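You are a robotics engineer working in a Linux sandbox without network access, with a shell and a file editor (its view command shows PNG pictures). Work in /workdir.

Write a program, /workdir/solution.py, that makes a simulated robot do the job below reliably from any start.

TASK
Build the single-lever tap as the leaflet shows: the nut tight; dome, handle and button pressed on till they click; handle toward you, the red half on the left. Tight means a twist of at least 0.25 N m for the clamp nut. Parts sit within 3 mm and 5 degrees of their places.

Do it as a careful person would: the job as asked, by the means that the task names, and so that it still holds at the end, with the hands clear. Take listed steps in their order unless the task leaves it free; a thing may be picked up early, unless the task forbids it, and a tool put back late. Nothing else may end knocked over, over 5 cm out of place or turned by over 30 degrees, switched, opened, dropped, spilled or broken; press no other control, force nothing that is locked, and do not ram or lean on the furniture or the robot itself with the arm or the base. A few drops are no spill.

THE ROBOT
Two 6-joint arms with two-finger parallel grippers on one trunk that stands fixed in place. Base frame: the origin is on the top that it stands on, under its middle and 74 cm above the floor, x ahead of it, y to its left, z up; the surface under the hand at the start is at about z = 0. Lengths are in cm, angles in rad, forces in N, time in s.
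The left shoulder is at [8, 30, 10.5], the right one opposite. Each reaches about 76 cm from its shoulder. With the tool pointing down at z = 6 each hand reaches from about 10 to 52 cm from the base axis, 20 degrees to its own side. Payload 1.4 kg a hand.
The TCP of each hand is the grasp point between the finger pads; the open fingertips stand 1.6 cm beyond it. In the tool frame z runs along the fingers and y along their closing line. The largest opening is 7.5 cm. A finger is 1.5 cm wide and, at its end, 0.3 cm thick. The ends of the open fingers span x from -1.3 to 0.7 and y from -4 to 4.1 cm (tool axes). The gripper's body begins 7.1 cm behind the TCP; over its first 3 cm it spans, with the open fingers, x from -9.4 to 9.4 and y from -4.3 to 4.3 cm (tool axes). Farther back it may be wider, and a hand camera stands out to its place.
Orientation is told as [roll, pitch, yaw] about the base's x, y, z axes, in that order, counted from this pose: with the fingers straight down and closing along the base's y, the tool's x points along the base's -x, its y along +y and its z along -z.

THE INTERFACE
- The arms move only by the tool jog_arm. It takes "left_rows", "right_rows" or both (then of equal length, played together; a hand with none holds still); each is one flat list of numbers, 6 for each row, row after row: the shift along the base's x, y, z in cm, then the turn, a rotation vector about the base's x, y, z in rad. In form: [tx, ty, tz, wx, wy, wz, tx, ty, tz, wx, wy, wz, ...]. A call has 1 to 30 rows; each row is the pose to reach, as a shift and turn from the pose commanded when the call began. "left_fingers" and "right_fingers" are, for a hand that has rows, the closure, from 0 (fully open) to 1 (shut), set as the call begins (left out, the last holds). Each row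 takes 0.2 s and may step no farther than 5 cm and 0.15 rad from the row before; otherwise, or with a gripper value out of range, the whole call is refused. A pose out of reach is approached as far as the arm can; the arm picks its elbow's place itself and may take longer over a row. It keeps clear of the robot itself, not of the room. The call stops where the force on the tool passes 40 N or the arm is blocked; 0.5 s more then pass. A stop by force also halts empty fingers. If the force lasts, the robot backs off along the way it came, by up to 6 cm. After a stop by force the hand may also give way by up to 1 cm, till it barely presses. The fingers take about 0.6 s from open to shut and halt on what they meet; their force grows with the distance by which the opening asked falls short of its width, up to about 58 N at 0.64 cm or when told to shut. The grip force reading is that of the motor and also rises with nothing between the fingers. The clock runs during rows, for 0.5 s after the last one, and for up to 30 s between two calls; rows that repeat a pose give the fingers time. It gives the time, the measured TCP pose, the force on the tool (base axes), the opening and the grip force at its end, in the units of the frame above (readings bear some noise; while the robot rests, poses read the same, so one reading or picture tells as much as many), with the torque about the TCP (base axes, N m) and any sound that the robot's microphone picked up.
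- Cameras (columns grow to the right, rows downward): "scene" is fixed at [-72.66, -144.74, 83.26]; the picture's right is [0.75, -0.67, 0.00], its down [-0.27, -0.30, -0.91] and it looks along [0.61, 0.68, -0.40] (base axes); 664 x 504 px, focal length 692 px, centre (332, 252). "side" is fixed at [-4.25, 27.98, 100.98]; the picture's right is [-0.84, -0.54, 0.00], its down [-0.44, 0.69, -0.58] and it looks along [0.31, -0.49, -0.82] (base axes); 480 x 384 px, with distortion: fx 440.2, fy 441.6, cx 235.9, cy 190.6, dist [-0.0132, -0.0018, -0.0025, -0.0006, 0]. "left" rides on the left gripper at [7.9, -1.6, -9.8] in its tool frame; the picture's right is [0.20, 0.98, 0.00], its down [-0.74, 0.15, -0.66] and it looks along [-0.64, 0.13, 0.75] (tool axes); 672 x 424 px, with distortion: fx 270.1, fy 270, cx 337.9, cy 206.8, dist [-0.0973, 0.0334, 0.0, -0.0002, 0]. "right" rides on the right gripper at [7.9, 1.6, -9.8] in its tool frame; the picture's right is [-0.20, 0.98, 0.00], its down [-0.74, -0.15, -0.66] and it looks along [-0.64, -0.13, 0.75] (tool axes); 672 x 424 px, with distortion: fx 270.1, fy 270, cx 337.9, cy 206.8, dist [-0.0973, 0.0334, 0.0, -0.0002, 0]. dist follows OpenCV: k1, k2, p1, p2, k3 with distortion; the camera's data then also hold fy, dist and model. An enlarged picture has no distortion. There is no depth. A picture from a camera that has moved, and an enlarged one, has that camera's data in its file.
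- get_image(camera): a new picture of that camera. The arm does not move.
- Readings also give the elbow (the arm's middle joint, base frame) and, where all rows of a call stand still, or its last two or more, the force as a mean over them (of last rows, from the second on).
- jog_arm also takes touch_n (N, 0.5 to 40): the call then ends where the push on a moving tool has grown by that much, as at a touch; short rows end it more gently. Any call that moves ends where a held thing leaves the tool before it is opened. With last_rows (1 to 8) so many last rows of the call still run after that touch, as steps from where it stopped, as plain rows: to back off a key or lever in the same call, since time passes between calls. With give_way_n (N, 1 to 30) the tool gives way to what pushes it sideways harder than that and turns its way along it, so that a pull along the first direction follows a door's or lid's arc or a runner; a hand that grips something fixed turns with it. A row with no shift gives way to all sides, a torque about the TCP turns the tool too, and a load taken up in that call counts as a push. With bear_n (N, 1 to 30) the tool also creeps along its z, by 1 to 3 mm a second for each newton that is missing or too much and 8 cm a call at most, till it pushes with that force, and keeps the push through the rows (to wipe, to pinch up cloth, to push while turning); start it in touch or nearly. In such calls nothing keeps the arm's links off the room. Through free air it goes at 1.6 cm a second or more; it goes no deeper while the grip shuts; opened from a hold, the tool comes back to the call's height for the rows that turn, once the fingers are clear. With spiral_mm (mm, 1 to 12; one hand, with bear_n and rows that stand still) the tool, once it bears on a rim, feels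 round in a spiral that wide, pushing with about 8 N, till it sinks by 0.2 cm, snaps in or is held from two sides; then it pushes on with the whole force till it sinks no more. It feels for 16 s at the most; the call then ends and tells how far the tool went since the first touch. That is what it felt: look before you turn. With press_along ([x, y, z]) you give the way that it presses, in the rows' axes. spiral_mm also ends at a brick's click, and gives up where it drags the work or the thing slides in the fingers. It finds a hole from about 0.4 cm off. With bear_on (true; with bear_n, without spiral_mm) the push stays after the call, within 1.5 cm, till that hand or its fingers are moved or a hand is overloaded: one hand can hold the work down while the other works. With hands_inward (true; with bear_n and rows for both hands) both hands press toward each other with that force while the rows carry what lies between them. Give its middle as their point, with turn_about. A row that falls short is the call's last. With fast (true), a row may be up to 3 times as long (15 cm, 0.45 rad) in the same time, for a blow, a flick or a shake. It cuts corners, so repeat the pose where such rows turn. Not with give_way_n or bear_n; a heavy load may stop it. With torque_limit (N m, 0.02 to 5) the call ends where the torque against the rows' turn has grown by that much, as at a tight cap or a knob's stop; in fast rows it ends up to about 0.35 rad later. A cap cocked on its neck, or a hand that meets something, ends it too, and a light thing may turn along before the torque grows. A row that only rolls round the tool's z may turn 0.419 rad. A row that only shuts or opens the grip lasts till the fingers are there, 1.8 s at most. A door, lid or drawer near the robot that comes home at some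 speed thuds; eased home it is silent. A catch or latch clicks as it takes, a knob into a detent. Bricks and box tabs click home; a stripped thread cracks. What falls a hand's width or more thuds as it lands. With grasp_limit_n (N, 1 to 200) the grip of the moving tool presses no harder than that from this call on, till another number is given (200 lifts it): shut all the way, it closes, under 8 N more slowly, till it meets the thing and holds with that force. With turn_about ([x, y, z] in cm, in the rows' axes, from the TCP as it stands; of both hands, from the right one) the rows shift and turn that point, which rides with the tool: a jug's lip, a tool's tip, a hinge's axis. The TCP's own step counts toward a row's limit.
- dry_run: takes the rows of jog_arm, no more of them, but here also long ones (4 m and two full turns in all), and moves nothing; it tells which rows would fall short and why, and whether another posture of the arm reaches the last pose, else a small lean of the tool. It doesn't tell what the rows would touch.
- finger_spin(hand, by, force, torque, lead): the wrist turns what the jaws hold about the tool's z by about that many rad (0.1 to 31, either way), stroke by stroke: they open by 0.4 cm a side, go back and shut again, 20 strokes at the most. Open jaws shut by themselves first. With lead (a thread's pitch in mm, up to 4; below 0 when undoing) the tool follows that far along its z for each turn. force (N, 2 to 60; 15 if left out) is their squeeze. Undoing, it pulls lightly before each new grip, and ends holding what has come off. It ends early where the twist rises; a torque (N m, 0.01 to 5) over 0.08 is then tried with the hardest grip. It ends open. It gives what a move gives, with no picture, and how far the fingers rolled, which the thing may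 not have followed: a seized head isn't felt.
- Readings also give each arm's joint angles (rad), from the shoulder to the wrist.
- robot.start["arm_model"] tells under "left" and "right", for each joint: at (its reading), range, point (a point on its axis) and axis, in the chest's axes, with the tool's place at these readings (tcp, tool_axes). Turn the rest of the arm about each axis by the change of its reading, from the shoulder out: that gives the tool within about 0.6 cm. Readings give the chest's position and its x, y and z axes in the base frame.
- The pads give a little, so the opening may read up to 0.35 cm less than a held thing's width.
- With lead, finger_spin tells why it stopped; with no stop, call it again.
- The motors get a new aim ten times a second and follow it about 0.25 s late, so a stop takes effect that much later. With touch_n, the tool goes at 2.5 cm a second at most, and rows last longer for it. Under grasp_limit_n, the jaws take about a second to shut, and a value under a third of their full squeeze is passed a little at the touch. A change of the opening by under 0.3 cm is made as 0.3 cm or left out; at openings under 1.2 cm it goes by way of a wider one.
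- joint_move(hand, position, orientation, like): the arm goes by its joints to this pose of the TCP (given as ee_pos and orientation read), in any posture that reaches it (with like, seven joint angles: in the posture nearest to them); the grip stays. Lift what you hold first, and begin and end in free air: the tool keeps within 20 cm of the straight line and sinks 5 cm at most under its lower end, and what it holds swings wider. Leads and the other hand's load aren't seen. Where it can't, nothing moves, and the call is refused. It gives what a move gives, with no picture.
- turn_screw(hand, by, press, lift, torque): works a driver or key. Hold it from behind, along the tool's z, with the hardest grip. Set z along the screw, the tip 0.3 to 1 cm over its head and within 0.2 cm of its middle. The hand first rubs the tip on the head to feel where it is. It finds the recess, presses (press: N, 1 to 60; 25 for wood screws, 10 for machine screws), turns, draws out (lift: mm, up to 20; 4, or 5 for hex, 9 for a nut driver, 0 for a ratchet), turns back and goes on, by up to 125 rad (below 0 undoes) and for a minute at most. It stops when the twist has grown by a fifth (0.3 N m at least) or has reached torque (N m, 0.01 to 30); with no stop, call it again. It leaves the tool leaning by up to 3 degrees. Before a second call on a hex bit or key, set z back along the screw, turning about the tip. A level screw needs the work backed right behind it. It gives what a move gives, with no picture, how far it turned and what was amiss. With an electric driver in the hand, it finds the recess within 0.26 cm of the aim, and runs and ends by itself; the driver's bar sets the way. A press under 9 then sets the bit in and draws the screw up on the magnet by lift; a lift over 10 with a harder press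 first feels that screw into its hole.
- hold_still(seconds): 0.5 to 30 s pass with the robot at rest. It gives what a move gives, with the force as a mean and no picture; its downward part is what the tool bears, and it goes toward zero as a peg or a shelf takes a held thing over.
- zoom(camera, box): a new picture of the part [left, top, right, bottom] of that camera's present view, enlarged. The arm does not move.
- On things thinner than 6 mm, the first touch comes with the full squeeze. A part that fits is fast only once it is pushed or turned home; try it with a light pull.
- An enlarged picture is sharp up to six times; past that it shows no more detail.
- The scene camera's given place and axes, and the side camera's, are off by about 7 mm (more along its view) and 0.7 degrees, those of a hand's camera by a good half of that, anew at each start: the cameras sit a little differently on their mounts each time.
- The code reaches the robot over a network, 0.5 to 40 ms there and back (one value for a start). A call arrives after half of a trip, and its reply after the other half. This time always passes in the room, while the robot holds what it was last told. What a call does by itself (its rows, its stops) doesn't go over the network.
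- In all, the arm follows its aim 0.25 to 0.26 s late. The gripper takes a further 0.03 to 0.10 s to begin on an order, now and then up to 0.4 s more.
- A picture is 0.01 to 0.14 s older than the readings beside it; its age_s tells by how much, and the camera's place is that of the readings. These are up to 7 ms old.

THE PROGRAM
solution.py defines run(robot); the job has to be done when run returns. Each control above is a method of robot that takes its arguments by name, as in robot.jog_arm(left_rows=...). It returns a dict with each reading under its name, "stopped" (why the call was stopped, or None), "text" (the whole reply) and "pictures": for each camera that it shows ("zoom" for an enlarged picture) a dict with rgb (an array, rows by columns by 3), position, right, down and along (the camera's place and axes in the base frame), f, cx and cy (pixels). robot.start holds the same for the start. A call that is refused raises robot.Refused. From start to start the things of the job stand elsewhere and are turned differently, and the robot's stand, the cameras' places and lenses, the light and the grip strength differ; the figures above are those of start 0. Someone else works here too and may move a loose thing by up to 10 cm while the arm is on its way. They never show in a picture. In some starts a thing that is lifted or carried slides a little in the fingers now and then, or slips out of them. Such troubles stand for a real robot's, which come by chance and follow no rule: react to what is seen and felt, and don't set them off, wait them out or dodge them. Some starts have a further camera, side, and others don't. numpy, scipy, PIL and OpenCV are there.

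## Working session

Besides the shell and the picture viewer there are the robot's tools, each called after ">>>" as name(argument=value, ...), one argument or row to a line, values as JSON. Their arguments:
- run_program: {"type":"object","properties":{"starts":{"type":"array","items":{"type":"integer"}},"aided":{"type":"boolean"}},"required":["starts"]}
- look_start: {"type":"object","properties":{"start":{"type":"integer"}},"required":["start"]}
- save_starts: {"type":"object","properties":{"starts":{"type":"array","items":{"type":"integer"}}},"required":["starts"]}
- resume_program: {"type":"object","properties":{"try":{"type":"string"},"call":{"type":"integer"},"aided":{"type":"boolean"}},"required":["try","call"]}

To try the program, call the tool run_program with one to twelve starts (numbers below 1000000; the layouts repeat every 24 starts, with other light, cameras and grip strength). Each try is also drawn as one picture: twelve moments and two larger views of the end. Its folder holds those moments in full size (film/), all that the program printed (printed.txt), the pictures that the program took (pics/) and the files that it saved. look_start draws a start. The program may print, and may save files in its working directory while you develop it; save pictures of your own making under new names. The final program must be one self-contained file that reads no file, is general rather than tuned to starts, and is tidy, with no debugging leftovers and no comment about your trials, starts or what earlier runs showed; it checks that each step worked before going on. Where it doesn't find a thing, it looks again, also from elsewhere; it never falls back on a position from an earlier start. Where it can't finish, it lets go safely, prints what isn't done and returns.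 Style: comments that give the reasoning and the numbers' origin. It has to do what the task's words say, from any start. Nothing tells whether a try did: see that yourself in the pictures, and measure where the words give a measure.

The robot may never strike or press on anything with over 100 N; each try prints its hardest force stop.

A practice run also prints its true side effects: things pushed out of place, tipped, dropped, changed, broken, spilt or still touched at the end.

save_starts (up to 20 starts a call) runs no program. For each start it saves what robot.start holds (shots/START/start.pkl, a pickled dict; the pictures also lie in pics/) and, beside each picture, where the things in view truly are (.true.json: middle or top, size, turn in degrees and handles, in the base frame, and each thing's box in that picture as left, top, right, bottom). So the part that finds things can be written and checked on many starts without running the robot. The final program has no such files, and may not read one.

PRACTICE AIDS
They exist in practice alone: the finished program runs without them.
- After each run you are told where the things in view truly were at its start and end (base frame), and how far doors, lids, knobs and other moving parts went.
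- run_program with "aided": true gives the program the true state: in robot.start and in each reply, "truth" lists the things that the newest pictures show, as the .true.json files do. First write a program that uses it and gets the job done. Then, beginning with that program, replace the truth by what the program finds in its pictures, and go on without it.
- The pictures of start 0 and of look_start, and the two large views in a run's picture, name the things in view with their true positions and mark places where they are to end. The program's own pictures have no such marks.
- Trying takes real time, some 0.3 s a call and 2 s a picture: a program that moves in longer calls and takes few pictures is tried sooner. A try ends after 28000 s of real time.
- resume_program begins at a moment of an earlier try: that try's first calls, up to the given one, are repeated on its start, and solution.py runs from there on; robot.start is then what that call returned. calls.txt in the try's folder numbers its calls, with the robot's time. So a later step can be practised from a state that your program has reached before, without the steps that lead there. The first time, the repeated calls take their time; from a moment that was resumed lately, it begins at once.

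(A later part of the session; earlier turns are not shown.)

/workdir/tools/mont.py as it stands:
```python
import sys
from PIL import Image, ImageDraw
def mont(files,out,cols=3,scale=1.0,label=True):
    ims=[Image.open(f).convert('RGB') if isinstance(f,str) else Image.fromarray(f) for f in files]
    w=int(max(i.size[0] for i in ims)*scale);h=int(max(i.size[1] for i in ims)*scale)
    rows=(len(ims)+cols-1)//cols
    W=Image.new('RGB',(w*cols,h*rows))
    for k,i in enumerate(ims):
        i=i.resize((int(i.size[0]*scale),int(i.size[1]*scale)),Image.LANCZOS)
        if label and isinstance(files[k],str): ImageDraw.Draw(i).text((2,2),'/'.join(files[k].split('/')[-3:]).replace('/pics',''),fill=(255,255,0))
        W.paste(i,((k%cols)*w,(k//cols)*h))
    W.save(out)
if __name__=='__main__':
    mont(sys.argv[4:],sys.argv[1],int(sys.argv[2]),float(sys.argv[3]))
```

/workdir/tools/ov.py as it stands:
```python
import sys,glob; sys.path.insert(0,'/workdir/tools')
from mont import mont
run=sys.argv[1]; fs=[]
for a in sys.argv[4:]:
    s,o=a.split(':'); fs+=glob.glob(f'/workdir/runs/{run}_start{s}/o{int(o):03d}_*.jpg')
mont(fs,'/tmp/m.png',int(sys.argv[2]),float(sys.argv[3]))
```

```bash
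cd /workdir; python tools/ov.py 037 2 1.0 51:180 51:185 51:187 51:189 51:178 51:183; awk -F'[][ ]' '$2>=178 && $2<=285' runs/037_start61/out.txt | grep  "spout\|=====" | grep -v TRUE | cut -c1-160 | head -90
```

```text
[180 312s] ===== advance cartridge
[180 312s] SWIVEL spout 0.45
[182 332s] view spout right [24.44 -6.22 14.88] lean 0.36
[184 332s]    fit spout score 0.77 n 141 surprise 0 [ 0.01 -0.    0.03  0.22  0.32 -0.44]  o112
[184 332s] inspected spout True [-0.08  0.    3.39 -0.22  1.46 -0.11]
[184 332s] located spout off 0.09 [37.17 -5.63  3.39]
[184 332s] GRIP spout right cost 0.7 final lean 0.74 open 3.9 at [54.73 25.94] target [-0.06 -0.03  3.35  0.45]
[187 340s]    fit spout score 0.64 n 195 surprise 0 [-0.02 -0.01  0.01 -0.18  0.07  3.41]  o114
[187 340s] inspected spout True [-0.06 -0.03  3.39 -0.54  1.22 37.67]
[187 340s] located spout off 5.04 [37.15 -5.59  3.39]
[188 344s] view spout right [ 26.81 -12.93  14.9 ] lean 0.36
[192 344s]    fit spout score 0.56 n 143 surprise 1 [ 0.01  0.02  0.01 -0.27  1.43  0.08]  o119
[192 344s] inspected spout True [-0.07 -0.01  3.4   0.07 -0.12  3.38]
[192 344s] located spout off 4.59 [37.17 -5.61  3.4 ]
[192 344s] GRIP spout right cost 0.7 final lean 0.74 open 3.9 at [54.73 25.94] target [-0.06 -0.03  3.35  0.45]
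[195 353s]    fit spout score 0.55 n 195 surprise 1 [-0.04 -0.03 -0.03  0.71 -0.41  0.55]  o121
[195 353s] inspected spout True [-0.04 -0.02  3.37 -0.46  0.5  33.15]
[195 353s] located spout off 4.00 [37.13 -5.6   3.37]
[196 356s] view spout right [ 26.41 -12.47  14.83] lean 0.36
[198 356s]    fit spout score 0.67 n 161 surprise 0 [ 0.02  0.02 -0.   -0.08  0.08  1.2 ]  o124
[198 356s] inspected spout True [-0.06 -0.01  3.37 -0.23  0.52  1.69]
[198 356s] located spout off 4.22 [37.15 -5.61  3.37]
[198 356s] GRIP spout right cost 0.7 final lean 0.74 open 3.9 at [54.73 25.94] target [-0.06 -0.03  3.35  0.45]
[201 364s]    fit spout score 0.57 n 185 surprise 0 [-0.02 -0.02 -0.01 -0.07  0.53 -0.76]  o126
[201 364s] inspected spout True [-0.03 -0.02  3.36 -0.47 -0.09 35.32]
[201 364s] located spout off 4.50 [37.13 -5.59  3.36]
[202 368s] view spout right [ 26.67 -12.64  14.97] lean 0.36
[204 368s]    fit spout score 0.58 n 156 surprise 0 [ 0.02  0.03 -0.01 -0.25 -0.07 -2.03]  o129
[204 368s] inspected spout True [-0.05 -0.02  3.35 -0.22  0.11  2.35]
[204 368s] located spout off 4.42 [37.15 -5.59  3.35]
[204 368s] GRIP spout right cost 0.7 final lean 0.74 open 3.9 at [54.73 25.94] target [-0.06 -0.03  3.35  0.45]
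[207 376s]    fit spout score 0.58 n 195 surprise 0 [-0.01 -0.02  0.04  0.36 -0.46 -0.99]  o131
[207 376s] inspected spout True [-0.03 -0.03  3.4  -0.46  0.6  32.31]
[207 376s] located spout off 4.01 [37.12 -5.59  3.4 ]
[208 380s] view spout right [ 26.35 -12.26  14.89] lean 0.36
[210 380s]    fit spout score 0.67 n 170 surprise 0 [ 0.   -0.   -0.    0.07 -0.77  0.07]  o134
[210 380s] inspected spout True [-0.04 -0.01  3.39 -0.35  1.46 -0.28]
[210 380s] located spout off 4.37 [37.13 -5.61  3.39]
[210 380s] SETBACK the spout doesn't stay in its place
[210 380s] SWIVEL spout 0.45
[211 392s] view spout right [24.42 -6.   14.84] lean 0.36
[213 392s]    fit spout score 0.73 n 137 surprise 0 [ 0.03  0.01 -0.08  0.    0.68  0.11]  o137
[213 392s] inspected spout True [-0.06 -0.02  3.32 -0.35  0.78 -0.17]
[213 392s] located spout off 0.07 [37.15 -5.6   3.32]
[213 392s] GRIP spout right cost 0.7 final lean 0.74 open 3.9 at [54.73 25.94] target [-0.06 -0.03  3.35  0.45]
[216 399s]    fit spout score 0.59 n 200 surprise 1 [-0.03 -0.02  0.13 -0.06 -0.76  4.45]  o139
[216 399s] inspected spout True [-0.02 -0.03  3.45 -0.32  1.37 36.95]
[216 399s] located spout off 4.93 [37.11 -5.59  3.45]
[217 402s] view spout right [ 26.66 -12.68  14.93] lean 0.36
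[220 402s]    fit spout score 0.61 n 155 surprise 1 [ 0.01  0.01 -0.12 -0.13  1.64  0.73]  o143
[220 402s] inspected spout True [-0.05 -0.01  3.33  0.18 -0.25  3.31]
[220 402s] located spout off 4.50 [37.14 -5.6   3.33]
[220 402s] GRIP spout right cost 0.7 final lean 0.74 open 3.9 at [54.73 25.94] target [-0.06 -0.03  3.35  0.45]
[223 411s]    fit spout score 0.56 n 181 surprise 1 [ 0.05 -0.01  0.03  0.73  0.1  -0.38]  o145
[223 411s] inspected spout True [-0.06 -0.02  3.36 -0.5  -0.1  32.15]
[223 411s] located spout off 3.90 [37.15 -5.59  3.36]
[224 414s] view spout right [ 26.57 -12.21  14.98] lean 0.36
[226 414s]    fit spout score 0.70 n 165 surprise 1 [ 0.01  0.01  0.02 -0.14 -1.05  0.59]  o148
[226 414s] inspected spout True [-0.07 -0.    3.38 -0.36  1.07  0.08]
[226 414s] located spout off 4.30 [37.16 -5.62  3.38]
[226 414s] GRIP spout right cost 0.7 final lean 0.74 open 3.9 at [54.73 25.94] target [-0.06 -0.03  3.35  0.45]
[229 422s]    fit spout score 0.61 n 213 surprise 1 [ 0.   -0.01  0.42 -0.03 -0.43 -1.19]  o150
[229 422s] inspected spout True [-0.06 -0.02  3.8  -0.46  1.39 22.96]
[229 422s] located spout off 3.10 [37.15 -5.6   3.8 ]
[230 425s] view spout right [ 25.34 -10.06  15.29] lean 0.36
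[232 425s]    fit spout score 0.68 n 142 surprise 1 [ 0.01  0.01 -0.37 -0.11  0.78  0.56]  o153
[232 425s] inspected spout True [-0.07 -0.    3.44 -0.09  0.67  1.18]
[232 425s] located spout off 2.96 [37.16 -5.61  3.44]
[232 425s] GRIP spout right cost 0.7 final lean 0.74 open 3.9 at [54.73 25.94] target [-0.06 -0.03  3.35  0.45]
[235 432s]    fit spout score 0.58 n 185 surprise 1 [ 0.02 -0.01  0.26  0.34  0.03  3.46]  o155
[235 432s] inspected spout True [-0.07 -0.03  3.7  -0.64  0.68 37.29]
[235 432s] located spout off 4.84 [37.16 -5.58  3.7 ]
[236 436s] view spout right [ 26.66 -12.77  15.13] lean 0.36
[238 436s]    fit spout score 0.59 n 152 surprise 1 [ 0.    0.02 -0.31 -0.21  0.61 -0.32]  o158
[238 436s] inspected spout True [-0.07 -0.01  3.4  -0.2   0.22  2.59]
[238 436s] located spout off 4.64 [37.16 -5.61  3.4 ]
[238 436s] SETBACK the spout doesn't stay in its place
[238 436s] SWIVEL spout 0.45
[239 448s] view spout right [24.45 -6.33 14.98] lean 0.35
[241 448s]    fit spout score 0.77 n 126 surprise 0 [ 0.01  0.01 -0.05 -0.33  0.17 -0.33]  o161
[241 448s] inspected spout True [-0.08 -0.01  3.35  0.13  0.05  0.54]
[241 448s] located spout off 0.31 [37.17 -5.6   3.35]
[241 448s] GRIP spout right cost 0.7 final lean 0.74 open 3.9 at [54.73 25.94] target [-0.06 -0.03  3.35  0.45]
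[244 455s]    fit spout score 0.53 n 207 surprise 1 [ 0.   -0.02 -0.12  0.78 -0.71 -1.29]  o163
[244 455s] inspected spout True [-0.07 -0.04  3.23 -0.46  0.96 28.47]
[244 455s] located spout off 3.77 [37.16 -5.58  3.23]
[245 459s] view spout right [ 26.17 -11.76  14.75] lean 0.36
[248 459s]    fit spout score 0.69 n 164 surprise 0 [ 0.    0.01  0.18  0.03 -0.37  0.59]  o167
[248 459s] inspected spout True [-0.08 -0.01  3.41 -0.23  1.4  -0.16]
[248 459s] located spout off 3.85 [37.17 -5.61  3.41]
```

View /tmp/m.png

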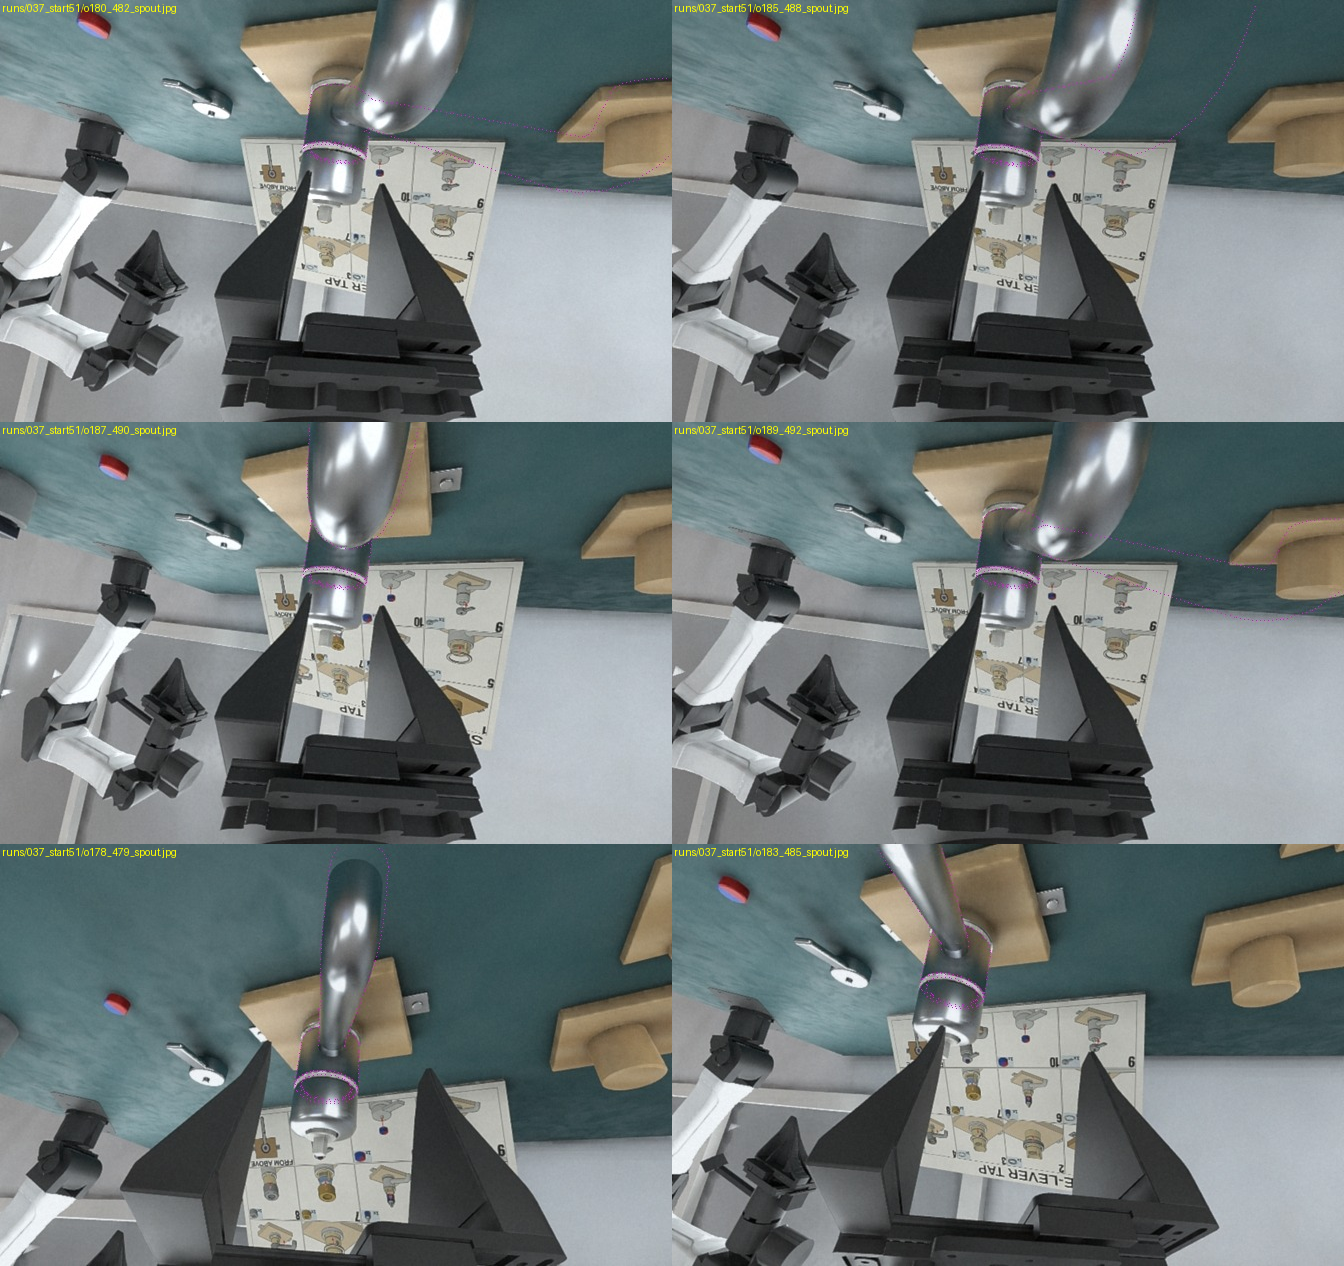

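```bash
cd /workdir; show(){ awk -F'[][ ]' -v a=$2 -v b=$3 '$2>=a && $2<=b' runs/037_start$1/out.txt | grep -v "steady" | cut -c1-170; }; show 51 88 118; echo; show 58 78 104
```

```text
[88 141s] gripped True 5.32 54.2 [-0.28  0.63  1.4   0.76  1.33 -0.55] [-0.01  0.   -0.   -0.13  0.13  0.17]
[90 145s]    fit glide ring score 0.68 n 499 surprise 5 [ 0.11 -0.    0.12  0.88 -0.92  0.19]  o47
[90 145s]    fit glide ring score 0.67 n 498 surprise 4 [ 0.13 -0.    0.11  0.83 -0.99  0.86]  o48
[90 145s]    TRUE glide ring [57.6, 48.4, 1.8] yaw -39.0 tilt 0 [1.6, 2.0]
[90 145s]    TRUE glide ring [52.2, 41.5, 6.9] yaw -39.0 tilt 1 [6.6, 7.2]
[90 145s] APPROACH glide ring
[92 148s]    fit glide ring score 0.70 n 497 surprise 5 [ 0.05  0.    0.15  1.07 -0.78  0.05]  o49
[92 148s]    fit glide ring score 0.71 n 497 surprise 4 [ 0.05  0.    0.15  1.06 -0.78 -0.09]  o50
[92 148s]    TRUE glide ring [57.6, 48.4, 1.8] yaw -39.0 tilt 0 [1.6, 2.0]
[92 148s]    TRUE glide ring [36.6, 19.3, 14.6] yaw -38.0 tilt 0 [14.4, 14.8]
[93 148s]    fit tap score 0.92 n 638 surprise 2 [-0.02 -0.1   0.01 -0.11 -0.07 -0.2 ]  o51
[95 152s]    fit glide ring score 0.68 n 497 surprise 5 [ 0.11  0.01  0.12  0.89 -0.91  0.17]  o52
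[95 152s]    fit glide ring score 0.69 n 497 surprise 4 [ 0.12  0.    0.11  0.87 -0.96  0.63]  o53
[95 152s]    fit tap score 0.89 n 473 surprise 1 [-0.04  0.03  0.01 -0.06  0.13 -0.01]  o54
[95 152s]   see z 11.77 [ 0.09 -0.1  -0.05 -0.25 -0.08] F [-0.6, -0.2, -0.6] M [-0.02, -0.05, 0.0] op 5.32
[95 152s] done approach True
[95 152s]    TRUE glide ring [57.6, 48.4, 1.8] yaw -39.0 tilt 0 [1.6, 2.0]
[95 152s]    TRUE glide ring [36.4, 19.3, 12.0] yaw -38.0 tilt 0 [11.8, 12.2]
[95 152s] SLIDE_ON glide ring 10.3
[97 155s]    fit glide ring score 0.65 n 499 surprise 5 [ 0.06 -0.    0.14  0.97 -0.98  0.04]  o55
[97 155s]    fit glide ring score 0.65 n 498 surprise 4 [ 0.06  0.    0.14  0.98 -0.97  0.28]  o56
[97 155s]    fit tap score 0.96 n 451 surprise 1 [ 0.03  0.02  0.02  0.01 -0.08 -0.  ]  o57
[97 155s]   see z 10.76 [-0.06 -0.02 -0.09 -0.14 -0.16] F [0.6, 0.0, 0.4] M [0.0, 0.02, -0.03] op 5.32
[98 159s]   play to 10.20 F 4 turn 0.00: z 9.58 [-0.06  0.07  0.32  0.62  0.21] F [0.9, -0.9, -1.0] M [0.04, -0.03, 0.02] op 5.32
[99 160s]   play to 8.08 F 0 turn 0.00: z 8.17 [ 0.    0.06 -0.13 -0.15  0.03] F [-0.6, 0.1, 0.5] M [0.0, 0.01, -0.03] op 5.32
[100 162s]   play to 6.67 F 0 turn 0.00: z 6.85 [-0.04 -0.02  0.16 -0.18  0.18] F [0.4, -0.5, 0.7] M [0.0, 0.07, 0.01] op 5.32
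[101 164s]   play to 5.35 F 0 turn 0.00: z 5.46 [ 0.07 -0.05 -0.02 -0.07  0.07] F [0.5, -0.3, 0.5] M [-0.02, 0.01, 0.01] op 5.32
[102 166s]   play to 3.96 F 0 turn 0.00: z 4.19 [ 0.    0.03  0.03 -0.27 -0.  ] F [0.8, -0.7, 0.3] M [0.01, 0.04, 0.01] op 5.32
[103 168s]   play to 3.25 F 0 turn 0.00: z 3.51 [ 0.14  0.03  0.1  -0.41 -0.18] F [-1.0, -0.1, 0.0] M [0.04, -0.01, -0.02] op 5.32
[104 170s]   play to 3.25 F 0 turn 0.00: z 3.51 [ 0.1  -0.01  0.19 -0.55  0.12] F [1.1, -1.1, 0.9] M [0.0, 0.02, 0.0] op 5.32
[105 170s]    fit glide ring score 0.44 n 491 surprise 2 [ 0.   -0.    0.2   0.53  0.19 -0.  ]  o58
[105 170s]    fit glide ring score 0.45 n 514 surprise 3 [-0.15 -0.    0.41  0.84  1.78  0.16]  o59
[105 170s]    fit glide ring score 0.45 n 514 surprise 3 [-0.15 -0.    0.41  0.84  1.78  0.16]  o60
[105 170s]    fit tap score 0.76 n 760 surprise 1 [ 0.03 -0.02 -0.   -0.09  0.11 -0.21]  o61
[105 170s]   see z 3.51 [ 0.06  0.01  0.28 -0.67  0.33] F [1.1, -1.1, 0.9] M [0.0, 0.02, 0.0] op 5.32
[107 174s]    fit glide ring score 0.41 n 491 surprise 1 [ 0.11 -0.03  0.08  0.2   0.83  0.03]  o62
[107 174s]    fit glide ring score 0.49 n 481 surprise 1 [ 0.43 -0.09 -0.2  -0.62 -1.87  1.19]  o63
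[107 174s]    fit glide ring score 0.49 n 481 surprise 1 [ 0.43 -0.09 -0.2  -0.62 -1.87  1.19]  o64
[107 174s] SETBACK the glide ring doesn't show between the fingers
[108 175s] LET_GO glide ring [36.37 19.48  3.96]
[111 181s] view glide ring left [29.14 24.37 11.33] lean 0.60
[112 181s]    fit tap score 0.86 n 928 surprise 1 [ 0.01  0.06  0.02  0.08  0.01 -0.03]  o65
[112 181s]    fit glide ring score 0.96 n 295 surprise 0 [-0.01 -0.   -0.04 -0.11  0.07 -1.38]  o66
[112 181s] inspected glide ring True [   0.      0.01    2.86    0.03    0.17 -136.23]
[112 181s]    TRUE glide ring [57.6, 48.4, 1.8] yaw -39.0 tilt 0 [1.6, 2.0]
[112 181s]    TRUE glide ring [36.4, 19.5, 3.1] yaw -38.0 tilt 0 [2.9, 3.3]
[112 181s] RESULT advance glide ring True whim 0.5 cpu 31
[112 181s] CHECKPOINT p3 call 112
[112 181s] CAL [36.38 19.39  2.35] [-0.1   0.23 -0.33 -5.82 -0.59  3.37] [ 0.17  0.18  0.2   2.92 -5.28 -2.58]
[112 181s] ===== advance spout
[112 181s] plan spout left cost 4.1 VIA lean 0.60 open 7.3 at [59.37 31.21] target 
[112 181s] plan spout left cost 4.1 VIA lean 0.60 open 7.3 at [59.37 31.21] target 
[113 193s] view spout left [53.84 35.15 13.2 ] lean 0.59
[114 193s] SCAN left [-0.1   0.5   1.25  0.86  1.59 -0.02] missing ['cartridge'] o67
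[115 193s]    fit spout score 0.84 n 302 surprise 2 [ 0.27  0.02  0.23  0.28 -0.42  0.72] LOCATE o68
[115 193s] located spout off 0.22 [59.35 31.45  1.52]
[115 193s]    TRUE tap spout [64.4, 37.4, 5.8] yaw 142.0 tilt 1 [1.1, 10.6]
[115 193s] plan spout left cost 4.0 VIA lean 0.60 open 7.3 at [59.35 31.45] target 
[115 193s] GRIP spout left cost 4.0 VIA lean 0.60 open 7.3 at [59.35 31.45] target 
[118 202s]    fit spout score 0.90 n 263 surprise 3 [ 0.31 -0.12  0.2   0.91 -1.04 -0.55] LOCATE o69
[118 202s] located spout off 0.17 [59.63 31.33  1.47]
[118 202s]    TRUE tap spout [64.4, 37.4, 5.8] yaw 142.0 tilt 1 [1.1, 10.6]

[78 110s]    fit glide ring score 0.67 n 545 surprise 1 [ 0.09  0.04 -0.02 -0.11 -0.18 -0.01]  o53
[78 110s]    fit glide ring score 0.67 n 546 surprise 1 [ 0.11  0.05 -0.04 -0.03 -0.27 -0.06]  o54
[78 110s]    TRUE glide ring [28.7, 19.2, 1.8] yaw 1.0 tilt 0 [1.6, 2.0]
[78 110s]    TRUE glide ring [37.0, -5.3, 14.9] yaw 15.0 tilt 1 [14.6, 15.1]
[79 110s]    fit tap score 0.87 n 628 surprise 1 [-0.07  0.01 -0.02  0.06  0.06 -0.01]  o55
[81 113s]    fit glide ring score 0.71 n 545 surprise 1 [ 0.07  0.03 -0.01 -0.05 -0.11 -0.03]  o56
[81 113s]    fit glide ring score 0.71 n 546 surprise 1 [ 0.09  0.04 -0.02  0.01 -0.17 -0.17]  o57
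[81 113s]    fit tap score 0.90 n 571 surprise 1 [ 0.03 -0.04  0.04  0.   -0.01  0.02]  o58
[81 113s]   see z 11.88 [-0.06  0.06  0.03  0.21  0.03] F [0.7, 0.2, -0.2] M [0.02, -0.02, 0.05] op 5.19
[81 113s] done approach True
[81 113s]    TRUE glide ring [28.7, 19.2, 1.8] yaw 1.0 tilt 0 [1.6, 2.0]
[81 113s]    TRUE glide ring [36.9, -5.5, 12.1] yaw 15.0 tilt 0 [11.9, 12.3]
[81 113s] SLIDE_ON glide ring 10.3
[83 116s]    fit glide ring score 0.72 n 546 surprise 0 [ 0.05  0.02  0.01 -0.08 -0.07 -0.05]  o59
[83 116s]    fit glide ring score 0.74 n 549 surprise 0 [ 0.06  0.02  0.   -0.06 -0.11 -0.15]  o60
[83 116s]    fit tap score 0.94 n 541 surprise 0 [ 0.01  0.   -0.01 -0.02 -0.01  0.  ]  o61
[83 116s]   see z 10.67 [-0.06 -0.01  0.03  0.09 -0.31] F [0.0, -0.1, -1.0] M [-0.01, 0.03, -0.01] op 5.19
[84 120s]   play to 10.20 F 4 turn 0.00: z 9.42 [-0.1  -0.07 -0.6   0.78  0.09] F [1.0, 0.6, -0.9] M [0.09, -0.02, 0.05] op 5.19
[85 122s]   play to 7.92 F 0 turn 0.00: z 8.06 [ 0.02 -0.01  0.08 -0.07  0.06] F [-1.7, -1.5, -0.8] M [0.03, -0.06, -0.03] op 5.19
[86 124s]   play to 6.56 F 0 turn 0.00: z 6.81 [ 0.01 -0.02  0.04 -0.11  0.09] F [-0.7, -0.5, 1.0] M [-0.03, 0.0, 0.0] op 5.19
[87 126s]   play to 5.31 F 0 turn 0.00: z 5.53 [-0.04 -0.04  0.08 -0.08  0.06] F [0.3, -0.4, 0.2] M [0.0, -0.01, 0.04] op 5.19
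[88 128s]   play to 4.03 F 0 turn 0.00: z 4.31 [-0.01  0.02  0.04 -0.27  0.17] F [0.9, 0.5, 1.1] M [-0.03, 0.04, 0.01] op 5.19
[89 130s]   play to 3.25 F 0 turn 0.00: z 3.63 [ 0.03  0.05  0.19 -0.28  0.04] F [0.4, -0.1, 0.3] M [-0.01, 0.01, -0.02] op 5.19
[90 132s]   play to 3.25 F 0 turn 0.00: z 3.53 [ 0.04  0.01  0.04 -0.1   0.33] F [-0.2, -0.5, 0.6] M [0.0, 0.04, 0.0] op 5.19
[91 132s]    fit glide ring score 0.41 n 546 surprise 1 [ 0.08  0.03  0.01 -0.12  0.09 -0.08]  o62
[91 132s]    fit glide ring score 0.48 n 570 surprise 1 [-0.13 -0.08  0.35 -0.79  0.81  0.07]  o63
[91 132s]    fit glide ring score 0.48 n 570 surprise 1 [-0.13 -0.08  0.35 -0.79  0.81  0.07]  o64
[91 132s]    fit tap score 0.82 n 733 surprise 0 [-0.01  0.04  0.01 -0.04  0.   -0.1 ]  o65
[91 132s]   see z 3.52 [ 0.05 -0.02  0.08 -0.1   0.42] F [-0.2, -0.5, 0.6] M [0.0, 0.04, 0.0] op 5.19
[93 135s]    fit glide ring score 0.48 n 547 surprise 2 [ 0.1   0.04 -0.04 -0.06 -0.22  0.02]  o66
[93 135s]    fit glide ring score 0.50 n 549 surprise 2 [ 0.11  0.05 -0.04  0.03 -0.3  -0.31]  o67
[93 135s]    fit glide ring score 0.50 n 549 surprise 2 [ 0.11  0.05 -0.04  0.03 -0.3  -0.31]  o68
[93 135s] SETBACK the glide ring doesn't show between the fingers
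[94 136s] LET_GO glide ring [37.43 -5.51  3.97]
[97 143s] view glide ring right [32.64 -9.34  9.82] lean 0.60
[98 143s]    fit tap score 0.82 n 862 surprise 1 [-0.03 -0.04 -0.06 -0.25  0.04 -0.04]  o69
[98 143s]    fit glide ring score 0.76 n 377 surprise 0 [-0.01  0.02 -0.02  0.08 -0.15  1.15]  o70
[98 143s] inspected glide ring True [   0.01   -0.02    2.88   -0.23   -0.09 -163.68]
[98 143s]    TRUE glide ring [28.7, 19.2, 1.8] yaw 1.0 tilt 0 [1.6, 2.0]
[98 143s]    TRUE glide ring [37.0, -5.5, 3.1] yaw 16.0 tilt 0 [2.9, 3.3]
[98 143s] RESULT advance glide ring True whim 0.5 cpu 28
[98 143s] CHECKPOINT p3 call 98
[98 143s] CAL [37.46 -5.53  3.13] [-0.   -0.    0.04  0.59  1.7  -1.32] [-0.05 -0.07 -0.1   6.45  2.32 -0.25]
[98 143s] ===== advance spout
[98 143s] plan spout left cost 1.2 final lean 0.48 open 7.3 at [57.1 24.7] target [ 0.   -0.    3.35 -0.  ]
[98 143s] plan spout left cost 1.2 final lean 0.48 open 7.3 at [57.1 24.7] target [ 0.   -0.    3.35 -0.  ]
[100 154s] view spout left [43.35 36.38 14.12] lean 0.35
[101 154s] SCAN left [-0.21  0.35  1.33  1.3   1.24 -1.09] missing [] o71
[102 154s]    fit spout score 0.74 n 259 surprise 0 [-0.03 -0.02 -0.03  0.81  2.09 -1.13] LOCATE o72
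[102 154s] located spout off 0.40 [56.67 24.81  0.7 ]
[102 154s]    TRUE tap spout [48.9, 29.4, 3.2] yaw -121.0 tilt 15 [-3.8, 10.1]
[102 154s] plan spout left cost 1.2 final lean 0.48 open 7.3 at [56.67 24.81] target [ 0.   -0.    3.35 -0.  ]
[102 154s] GRIP spout left cost 1.2 final lean 0.48 open 7.3 at [56.67 24.81] target [ 0.   -0.    3.35 -0.  ]
```

```bash
cd /workdir; cat src/d_vision.py
```

```text
# --------------------------------------------------------------------- vision
class View:
    """A picture without distortion, and the pose of its camera."""

    def __init__(self, picture, T=None):
        rgb, self.f = picture["rgb"], float(picture["f"])
        self.centre = np.array([picture["cx"], picture["cy"]], float) - 0.5
        if picture.get("dist") is not None:
            K = np.array([[self.f, 0, self.centre[0]], [0, picture.get("fy", self.f), self.centre[1]], [0, 0, 1]])
            square = K.copy()
            square[1, 1] = self.f
            rgb = cv2.undistort(rgb, K, np.array(picture["dist"], float), None, square)
        self.rgb = rgb
        self.size = np.array(rgb.shape[1::-1])
        self.smooth = cv2.GaussianBlur(rgb.astype(np.float32), (0, 0), 0.7)
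        axes = np.array([picture["right"], picture["down"], picture["along"]], float).T
        self.T = pose(Rotation.from_matrix(axes).as_matrix(), picture["position"]) if T is None else T
        # An edge within this many pixels counts as found: 1.3, or 0.25 mm at the hand's distance.
        self.tolerance = max(1.3, self.f * 0.025 / 13)
        self.blockers = []  # (shape, pose in the camera's axes) of what stands in the way
        self._responses = None

    @property
    def eye(self):
        return self.T[:3, 3]

    def pixels(self, C):
        return self.centre + self.f * C[..., :2] / np.maximum(C[..., 2:], 0.3)

    def project(self, P):
        return self.pixels(apply(inv(self.T), P))

    def rays(self, uv):
        x = (np.asarray(uv, float) - self.centre) / self.f
        return unit(np.concatenate([x, np.ones_like(x[..., :1])], -1)) @ self.T[:3, :3].T

    def on_level(self, uv, z):
        d = self.rays(uv)
        return self.eye + d * ((z - self.eye[2]) / np.minimum(d[..., 2:], -1e-3))

    def inside(self, uv, margin=2):
        return ((uv >= margin) & (uv <= self.size - 1 - margin)).all(-1)

    def sample(self, uv):
        uv = np.asarray(uv, np.float32)
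        flat = cv2.remap(self.smooth, uv.reshape(len(uv), -1, 2), None, cv2.INTER_LINEAR,
                         borderMode=cv2.BORDER_REPLICATE)
        return flat.reshape(uv.shape[:-1] + (3,))

    def hidden(self, C, bodies):
        """Which points lie behind a face of one of the (shape, pose) bodies, all in the camera's axes."""
        out = np.zeros(len(C), bool)
        if not len(C):
            return out
        x = (C[:, :2] / C[:, 2:]).astype(np.float32)
        for shape, A in bodies:
            front = shape.facing(inv(A)[:3, 3])
            corners = apply(A, shape.vertices)[shape.quads[front]]
            normals = shape.normals[front] @ A[:3, :3].T
            q = (corners[..., :2] / np.maximum(corners[..., 2:], 0.05)).astype(np.float32)
            lo, hi = q.min(1), q.max(1)
            near = (lo < x.max(0)).all(1) & (hi > x.min(0)).all(1) & (corners[..., 2].min(1) > 0.05)
            q, lo, hi, corners, normals = q[near], lo[near], hi[near], corners[near], normals[near]
            i, f = np.nonzero((x[:, None, 0] >= lo[:, 0]) & (x[:, None, 0] <= hi[:, 0])
                              & (x[:, None, 1] >= lo[:, 1]) & (x[:, None, 1] <= hi[:, 1]))
            side, to = (np.roll(q, -1, 1) - q)[f], x[i, None] - q[f]
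            within = (side[..., 0] * to[..., 1] - side[..., 1] * to[..., 0] <= 1e-9).all(1)
            i, f = i[within], f[within]
            share = (normals[f] * corners[f].mean(1)).sum(1) / np.minimum((normals[f] * C[i]).sum(1), -1e-9)
            out[i[(1 - share) * C[i, 2] > 0.08]] = True
        return out

    def edge_points(self, shape, T, spacing, others=(), clip=True):
        """Points on the shape's edges that should show, about `spacing` pixels apart."""
        A = inv(self.T) @ T
        front = shape.facing(inv(A)[:3, 3])[shape.edge_faces]
        contour = front[:, 0] != front[:, 1]
        edge = np.nonzero(contour | (front[:, 0] & (shape.creased | shape.painted)))[0]
        ends = apply(A, shape.vertices[shape.edges[edge]])
        ahead = ends[..., 2].min(1) > 1.0
        edge, ends = edge[ahead], ends[ahead]
        uv = self.pixels(ends)
        length = np.minimum(np.linalg.norm(uv[:, 1] - uv[:, 0], axis=1), 3000)
        total = np.concatenate([[0], np.cumsum(length)])
        at = np.arange(spacing / 2, total[-1], spacing)
        k = np.searchsorted(total, at) - 1
        t = ((at - total[k]) / length[k])[:, None]
        C = ends[k, 0] * (1 - t) + ends[k, 1] * t
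        keep = ~self.hidden(C, [(shape, A)] + [(other, inv(self.T) @ B) for other, B in others])
        whole = max(keep.sum(), 1)
        if clip:
            keep &= self.inside(self.pixels(C), 3)
            keep[keep] = ~self.hidden(C[keep], self.blockers)
        k, C = k[keep], C[keep]
        e = edge[k]
        d = unit(uv[k, 1] - uv[k, 0])
        # Normals point away from the face that shows, which is outward at an outline.
        normal = np.stack([-d[:, 1], d[:, 0]], 1) * np.where(front[e, 0], 1, -1)[:, None]
        return dict(P=apply(inv(A), C), uv=self.pixels(C), normal=normal,
                    strong=contour[e] | shape.painted[e], share=len(C) / whole)

    def edge_strength(self, uv, normal, reach):
        """Colour step across each edge point, at offsets of -reach to reach pixels."""
        offsets = np.arange(-2 * reach - 2, 2 * reach + 3) / 2
        along = np.stack([-normal[:, 1], normal[:, 0]], 1)
        line = uv[:, None] + offsets[None, :, None] * normal[:, None]
        colour = sum(self.sample(line + k * along[:, None]) for k in (-1.5, 0, 1.5)) / 3
        step = np.linalg.norm(colour[:, 3:] - colour[:, :-3], axis=2) / 1.5
        return (offsets[3:] + offsets[:-3]) / 2, step


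def nearest_edges(view, uv, normal, reach):
    """For each point the offset of the likeliest edge within reach, and how clear it is (0..1)."""
    offsets, step = view.edge_strength(uv, normal, reach)
    peak = (step[:, 1:-1] >= step[:, :-2]) & (step[:, 1:-1] > step[:, 2:])
    # Steps under about 2 grey levels a pixel are grain; over about 12 they are all alike.
    clear = np.clip((step[:, 1:-1] - 1.5) / (step[:, 1:-1] + 6.0), 0, 1) * peak
    k = (clear * np.exp(-0.5 * (offsets[1:-1] / (0.7 * reach)) ** 2)).argmax(1)
    i = np.arange(len(uv))
    a, b, c = step[i, k], step[i, k + 1], step[i, k + 2]
    return offsets[k + 1] + 0.25 * (a - c) / np.minimum(a - 2 * b + c, -1e-6) * peak[i, k], clear[i, k]


def pixel_jacobian(view, W, normal, pivot):
    """How far world points move along their normals in the picture, for a shift and a turn."""
    C = apply(inv(view.T), W)
    g = np.c_[normal, -(normal * C[:, :2]).sum(1) / C[:, 2]] * (view.f / C[:, 2:]) @ view.T[:3, :3].T
    return np.c_[g, np.cross(W - pivot, g)]


class Fit:
    """A fitted pose, the share of its edges that the picture bears out, and its covariance.

    The surprise is the squared distance from the prior pose, in standard deviations; the share
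    tells how much of the shape is in the picture and not hidden; the support is the number of edge
    points that speak for the pose, beyond the 30 % that find some edge by chance.
    """

    def __init__(self, T, score=0.0, count=0, covariance=None, support=0.0):
        self.T, self.score, self.count, self.covariance, self.support = T, score, count, covariance, support
        self.prior, self.surprise, self.share = T, 0.0, 0.0

    def or_better(self, other):
        """Another fit takes over if it is clearly better, and not merely by hiding its doubtful edges."""
        return other if other.score > self.score + 0.05 and other.support > self.support else self


def spread(shift, tilt, turn=None, axis=UP):
    """Covariance of a pose: shift in cm, tilt of `axis` and turn about it in rad."""
    C, along = np.zeros((6, 6)), np.outer(axis, axis)
    C[:3, :3] = np.diag(np.broadcast_to(shift, 3) ** 2.0)
    C[3:, 3:] = (np.eye(3) - along) * tilt ** 2 + along * (turn or tilt) ** 2
    return C


def refine(views, shape, T, covariance, reaches=(8, 5, 3, 2), others=(), prior=None):
    """Pulls a shape's edges onto those of the pictures, as far as `covariance` about `prior` allows."""
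    prior = T if prior is None else prior
    stiffness = np.linalg.inv(covariance)
    fit = Fit(T)
    for reach in reaches:
        matches = []
        for view in views:
            size = view.f * shape.radius / max(norm(apply(T, shape.middle) - view.eye), shape.radius)
            e = view.edge_points(shape, T, float(np.clip(size / 30, 2, 5)), others)
            if len(e["P"]) >= 8:
                offset, clear = nearest_edges(view, e["uv"], e["normal"], reach)
                matches.append((view, e, e["uv"] + offset[:, None] * e["normal"], clear))
        if not matches:
            return Fit(T)
        for _ in range(4):
            H, g = stiffness.copy(), -stiffness @ gap(T, prior)
            good = total = 0
            for view, e, found, clear in matches:
                W = apply(T, e["P"])
                miss = ((found - view.project(W)) * e["normal"]).sum(1)
                # Nearer to the lens than the fingertips, a shape's small faults show large.
                far = np.minimum(np.linalg.norm(W - view.eye, axis=1) / 12, 1)
                weight = np.where(e["strong"], 1.0, 0.4) * far
                good += (weight * np.minimum(clear / 0.4, 1) * (far * np.abs(miss) < view.tolerance)).sum()
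                total += weight.sum()
                # Neighbouring points err together, so each counts as good to 2 pixels only.
                w = weight * clear / (1 + (miss / (0.3 * reach)) ** 2) * (far / 2.0) ** 2
                J = pixel_jacobian(view, W, e["normal"], T[:3, 3])
                H += J.T @ (J * w[:, None])
                g += J.T @ (w * miss)
            T = nudged(T, np.linalg.solve(H, g))
        fit = Fit(T, good / total, sum(len(m[3]) for m in matches), np.linalg.inv(H), good - 0.3 * total)
    fit.prior, fit.surprise = prior, float(gap(T, prior) @ stiffness @ gap(T, prior))
    fit.share = matches[0][1]["share"]
    return fit


def edge_responses(view):
    """For 8 directions, how clearly an edge runs across that direction near each pixel."""
    if view._responses is None:
        gx, gy = (cv2.Sobel(view.smooth, cv2.CV_32F, *d, scale=1 / 8) for d in ((1, 0), (0, 1)))
        xx, xy, yy = (cv2.GaussianBlur((a * b).sum(2), (0, 0), 0.8) for a, b in ((gx, gx), (gx, gy), (gy, gy)))
        size = np.sqrt(xx + yy)
        ridge = size / (cv2.dilate(size, np.ones((3, 3))) + 1e-3)
        clear = np.clip((size - 1.5) / (size + 6.0), 0, 1) * ridge ** 2
        view._responses = []
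        for a in np.arange(8) * math.pi / 8:
            agree = ((xx - yy) * math.cos(2 * a) + 2 * xy * math.sin(2 * a)) / (xx + yy + 1e-3)
            response = cv2.dilate(clear * np.maximum(agree, 0) ** 2, np.ones((3, 3)))
            view._responses.append(cv2.GaussianBlur(response, (0, 0), 0.8))
    return view._responses


def slide(view, shape, T, reach, others=(), points=120):
    """Slides the shape's outline over the picture, `reach` pixels each way; gives the score map."""
    size = view.f * shape.radius / max(norm(apply(T, shape.middle) - view.eye), shape.radius)
    e = view.edge_points(shape, T, max(size * 14 / points, 1.5), others, clip=False)
    responses, n = edge_responses(view), 2 * reach + 1
    score = np.zeros((n, n), np.float32)
    bins = np.round(np.arctan2(e["normal"][:, 1], e["normal"][:, 0]) / (math.pi / 8)).astype(int) % 8
    weights = np.where(e["strong"], 1.0, 0.4)
    for (u, v), k, w in zip((np.round(e["uv"]).astype(int) - reach).tolist(), bins.tolist(), weights.tolist()):
        patch = responses[k][max(v, 0):max(v + n, 0), max(u, 0):max(u + n, 0)]
        top, left = max(-v, 0), max(-u, 0)
        score[top:top + patch.shape[0], left:left + patch.shape[1]] += w * patch
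    return score / max(weights.sum(), 1)


def best_slide(view, shape, T, reach, others=()):
    """The pose, slid across the line of sight, that matches best."""
    score = slide(view, shape, T, reach, others)
    v, u = np.unravel_index(score.argmax(), score.shape)
    middle = apply(T, shape.middle)
    uv = view.project(middle) + (u - reach, v - reach)
    to = view.eye + view.rays(uv) * norm(middle - view.eye)
    return Fit(shifted(T, to - middle), float(score[v, u]))


def search(view, shape, poses, covariance, others=(), keep=2):
    """The best fit near any of the guessed poses; each is tried as it is and slid to its best match."""
    distance = norm(apply(poses[0], shape.middle) - view.eye)
    doubt = math.sqrt(covariance[:3, :3].diagonal().max()) * view.f / distance
    slid = [(best_slide(view, shape, T, int(np.clip(2.5 * doubt, 6, 110)), others), T) for T in poses]
    slid.sort(key=lambda pair: -pair[0].score)
    starts = [(fit.T, prior) for fit, prior in slid[:keep]] + [(slid[0][1],) * 2] * (doubt < 40)
    fits = [refine([view], shape, T, covariance, (10, 7, 5, 3, 2), others, prior) for T, prior in starts]
    return likeliest(fits)


def likeliest(fits):
    """Of two fits that are nearly as good, the one nearer to its guess wins."""
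    return max(fits, key=lambda fit: fit.score - 0.003 * fit.surprise)


def search_by_hub(view, kind, T, covariance):
    """A lever or tube may pass so near the lens that it would drag the fit off. So the hub is fitted
    alone, and the rest is then swung about it, in steps that move it by under 1 mm."""
    hub, rest = (Shape(piece) for piece in pieces_of(kind, 48))
    start = search(view, hub, [T], covariance, [(rest, T)]).T
    swung = [start @ flat_pose(0, 0, 0, turn) for turn in np.arange(-12, 13) * 0.01]
    return likeliest([refine([view], shape_of(kind), A, covariance, (6, 4, 2), prior=T) for A in swung])
```

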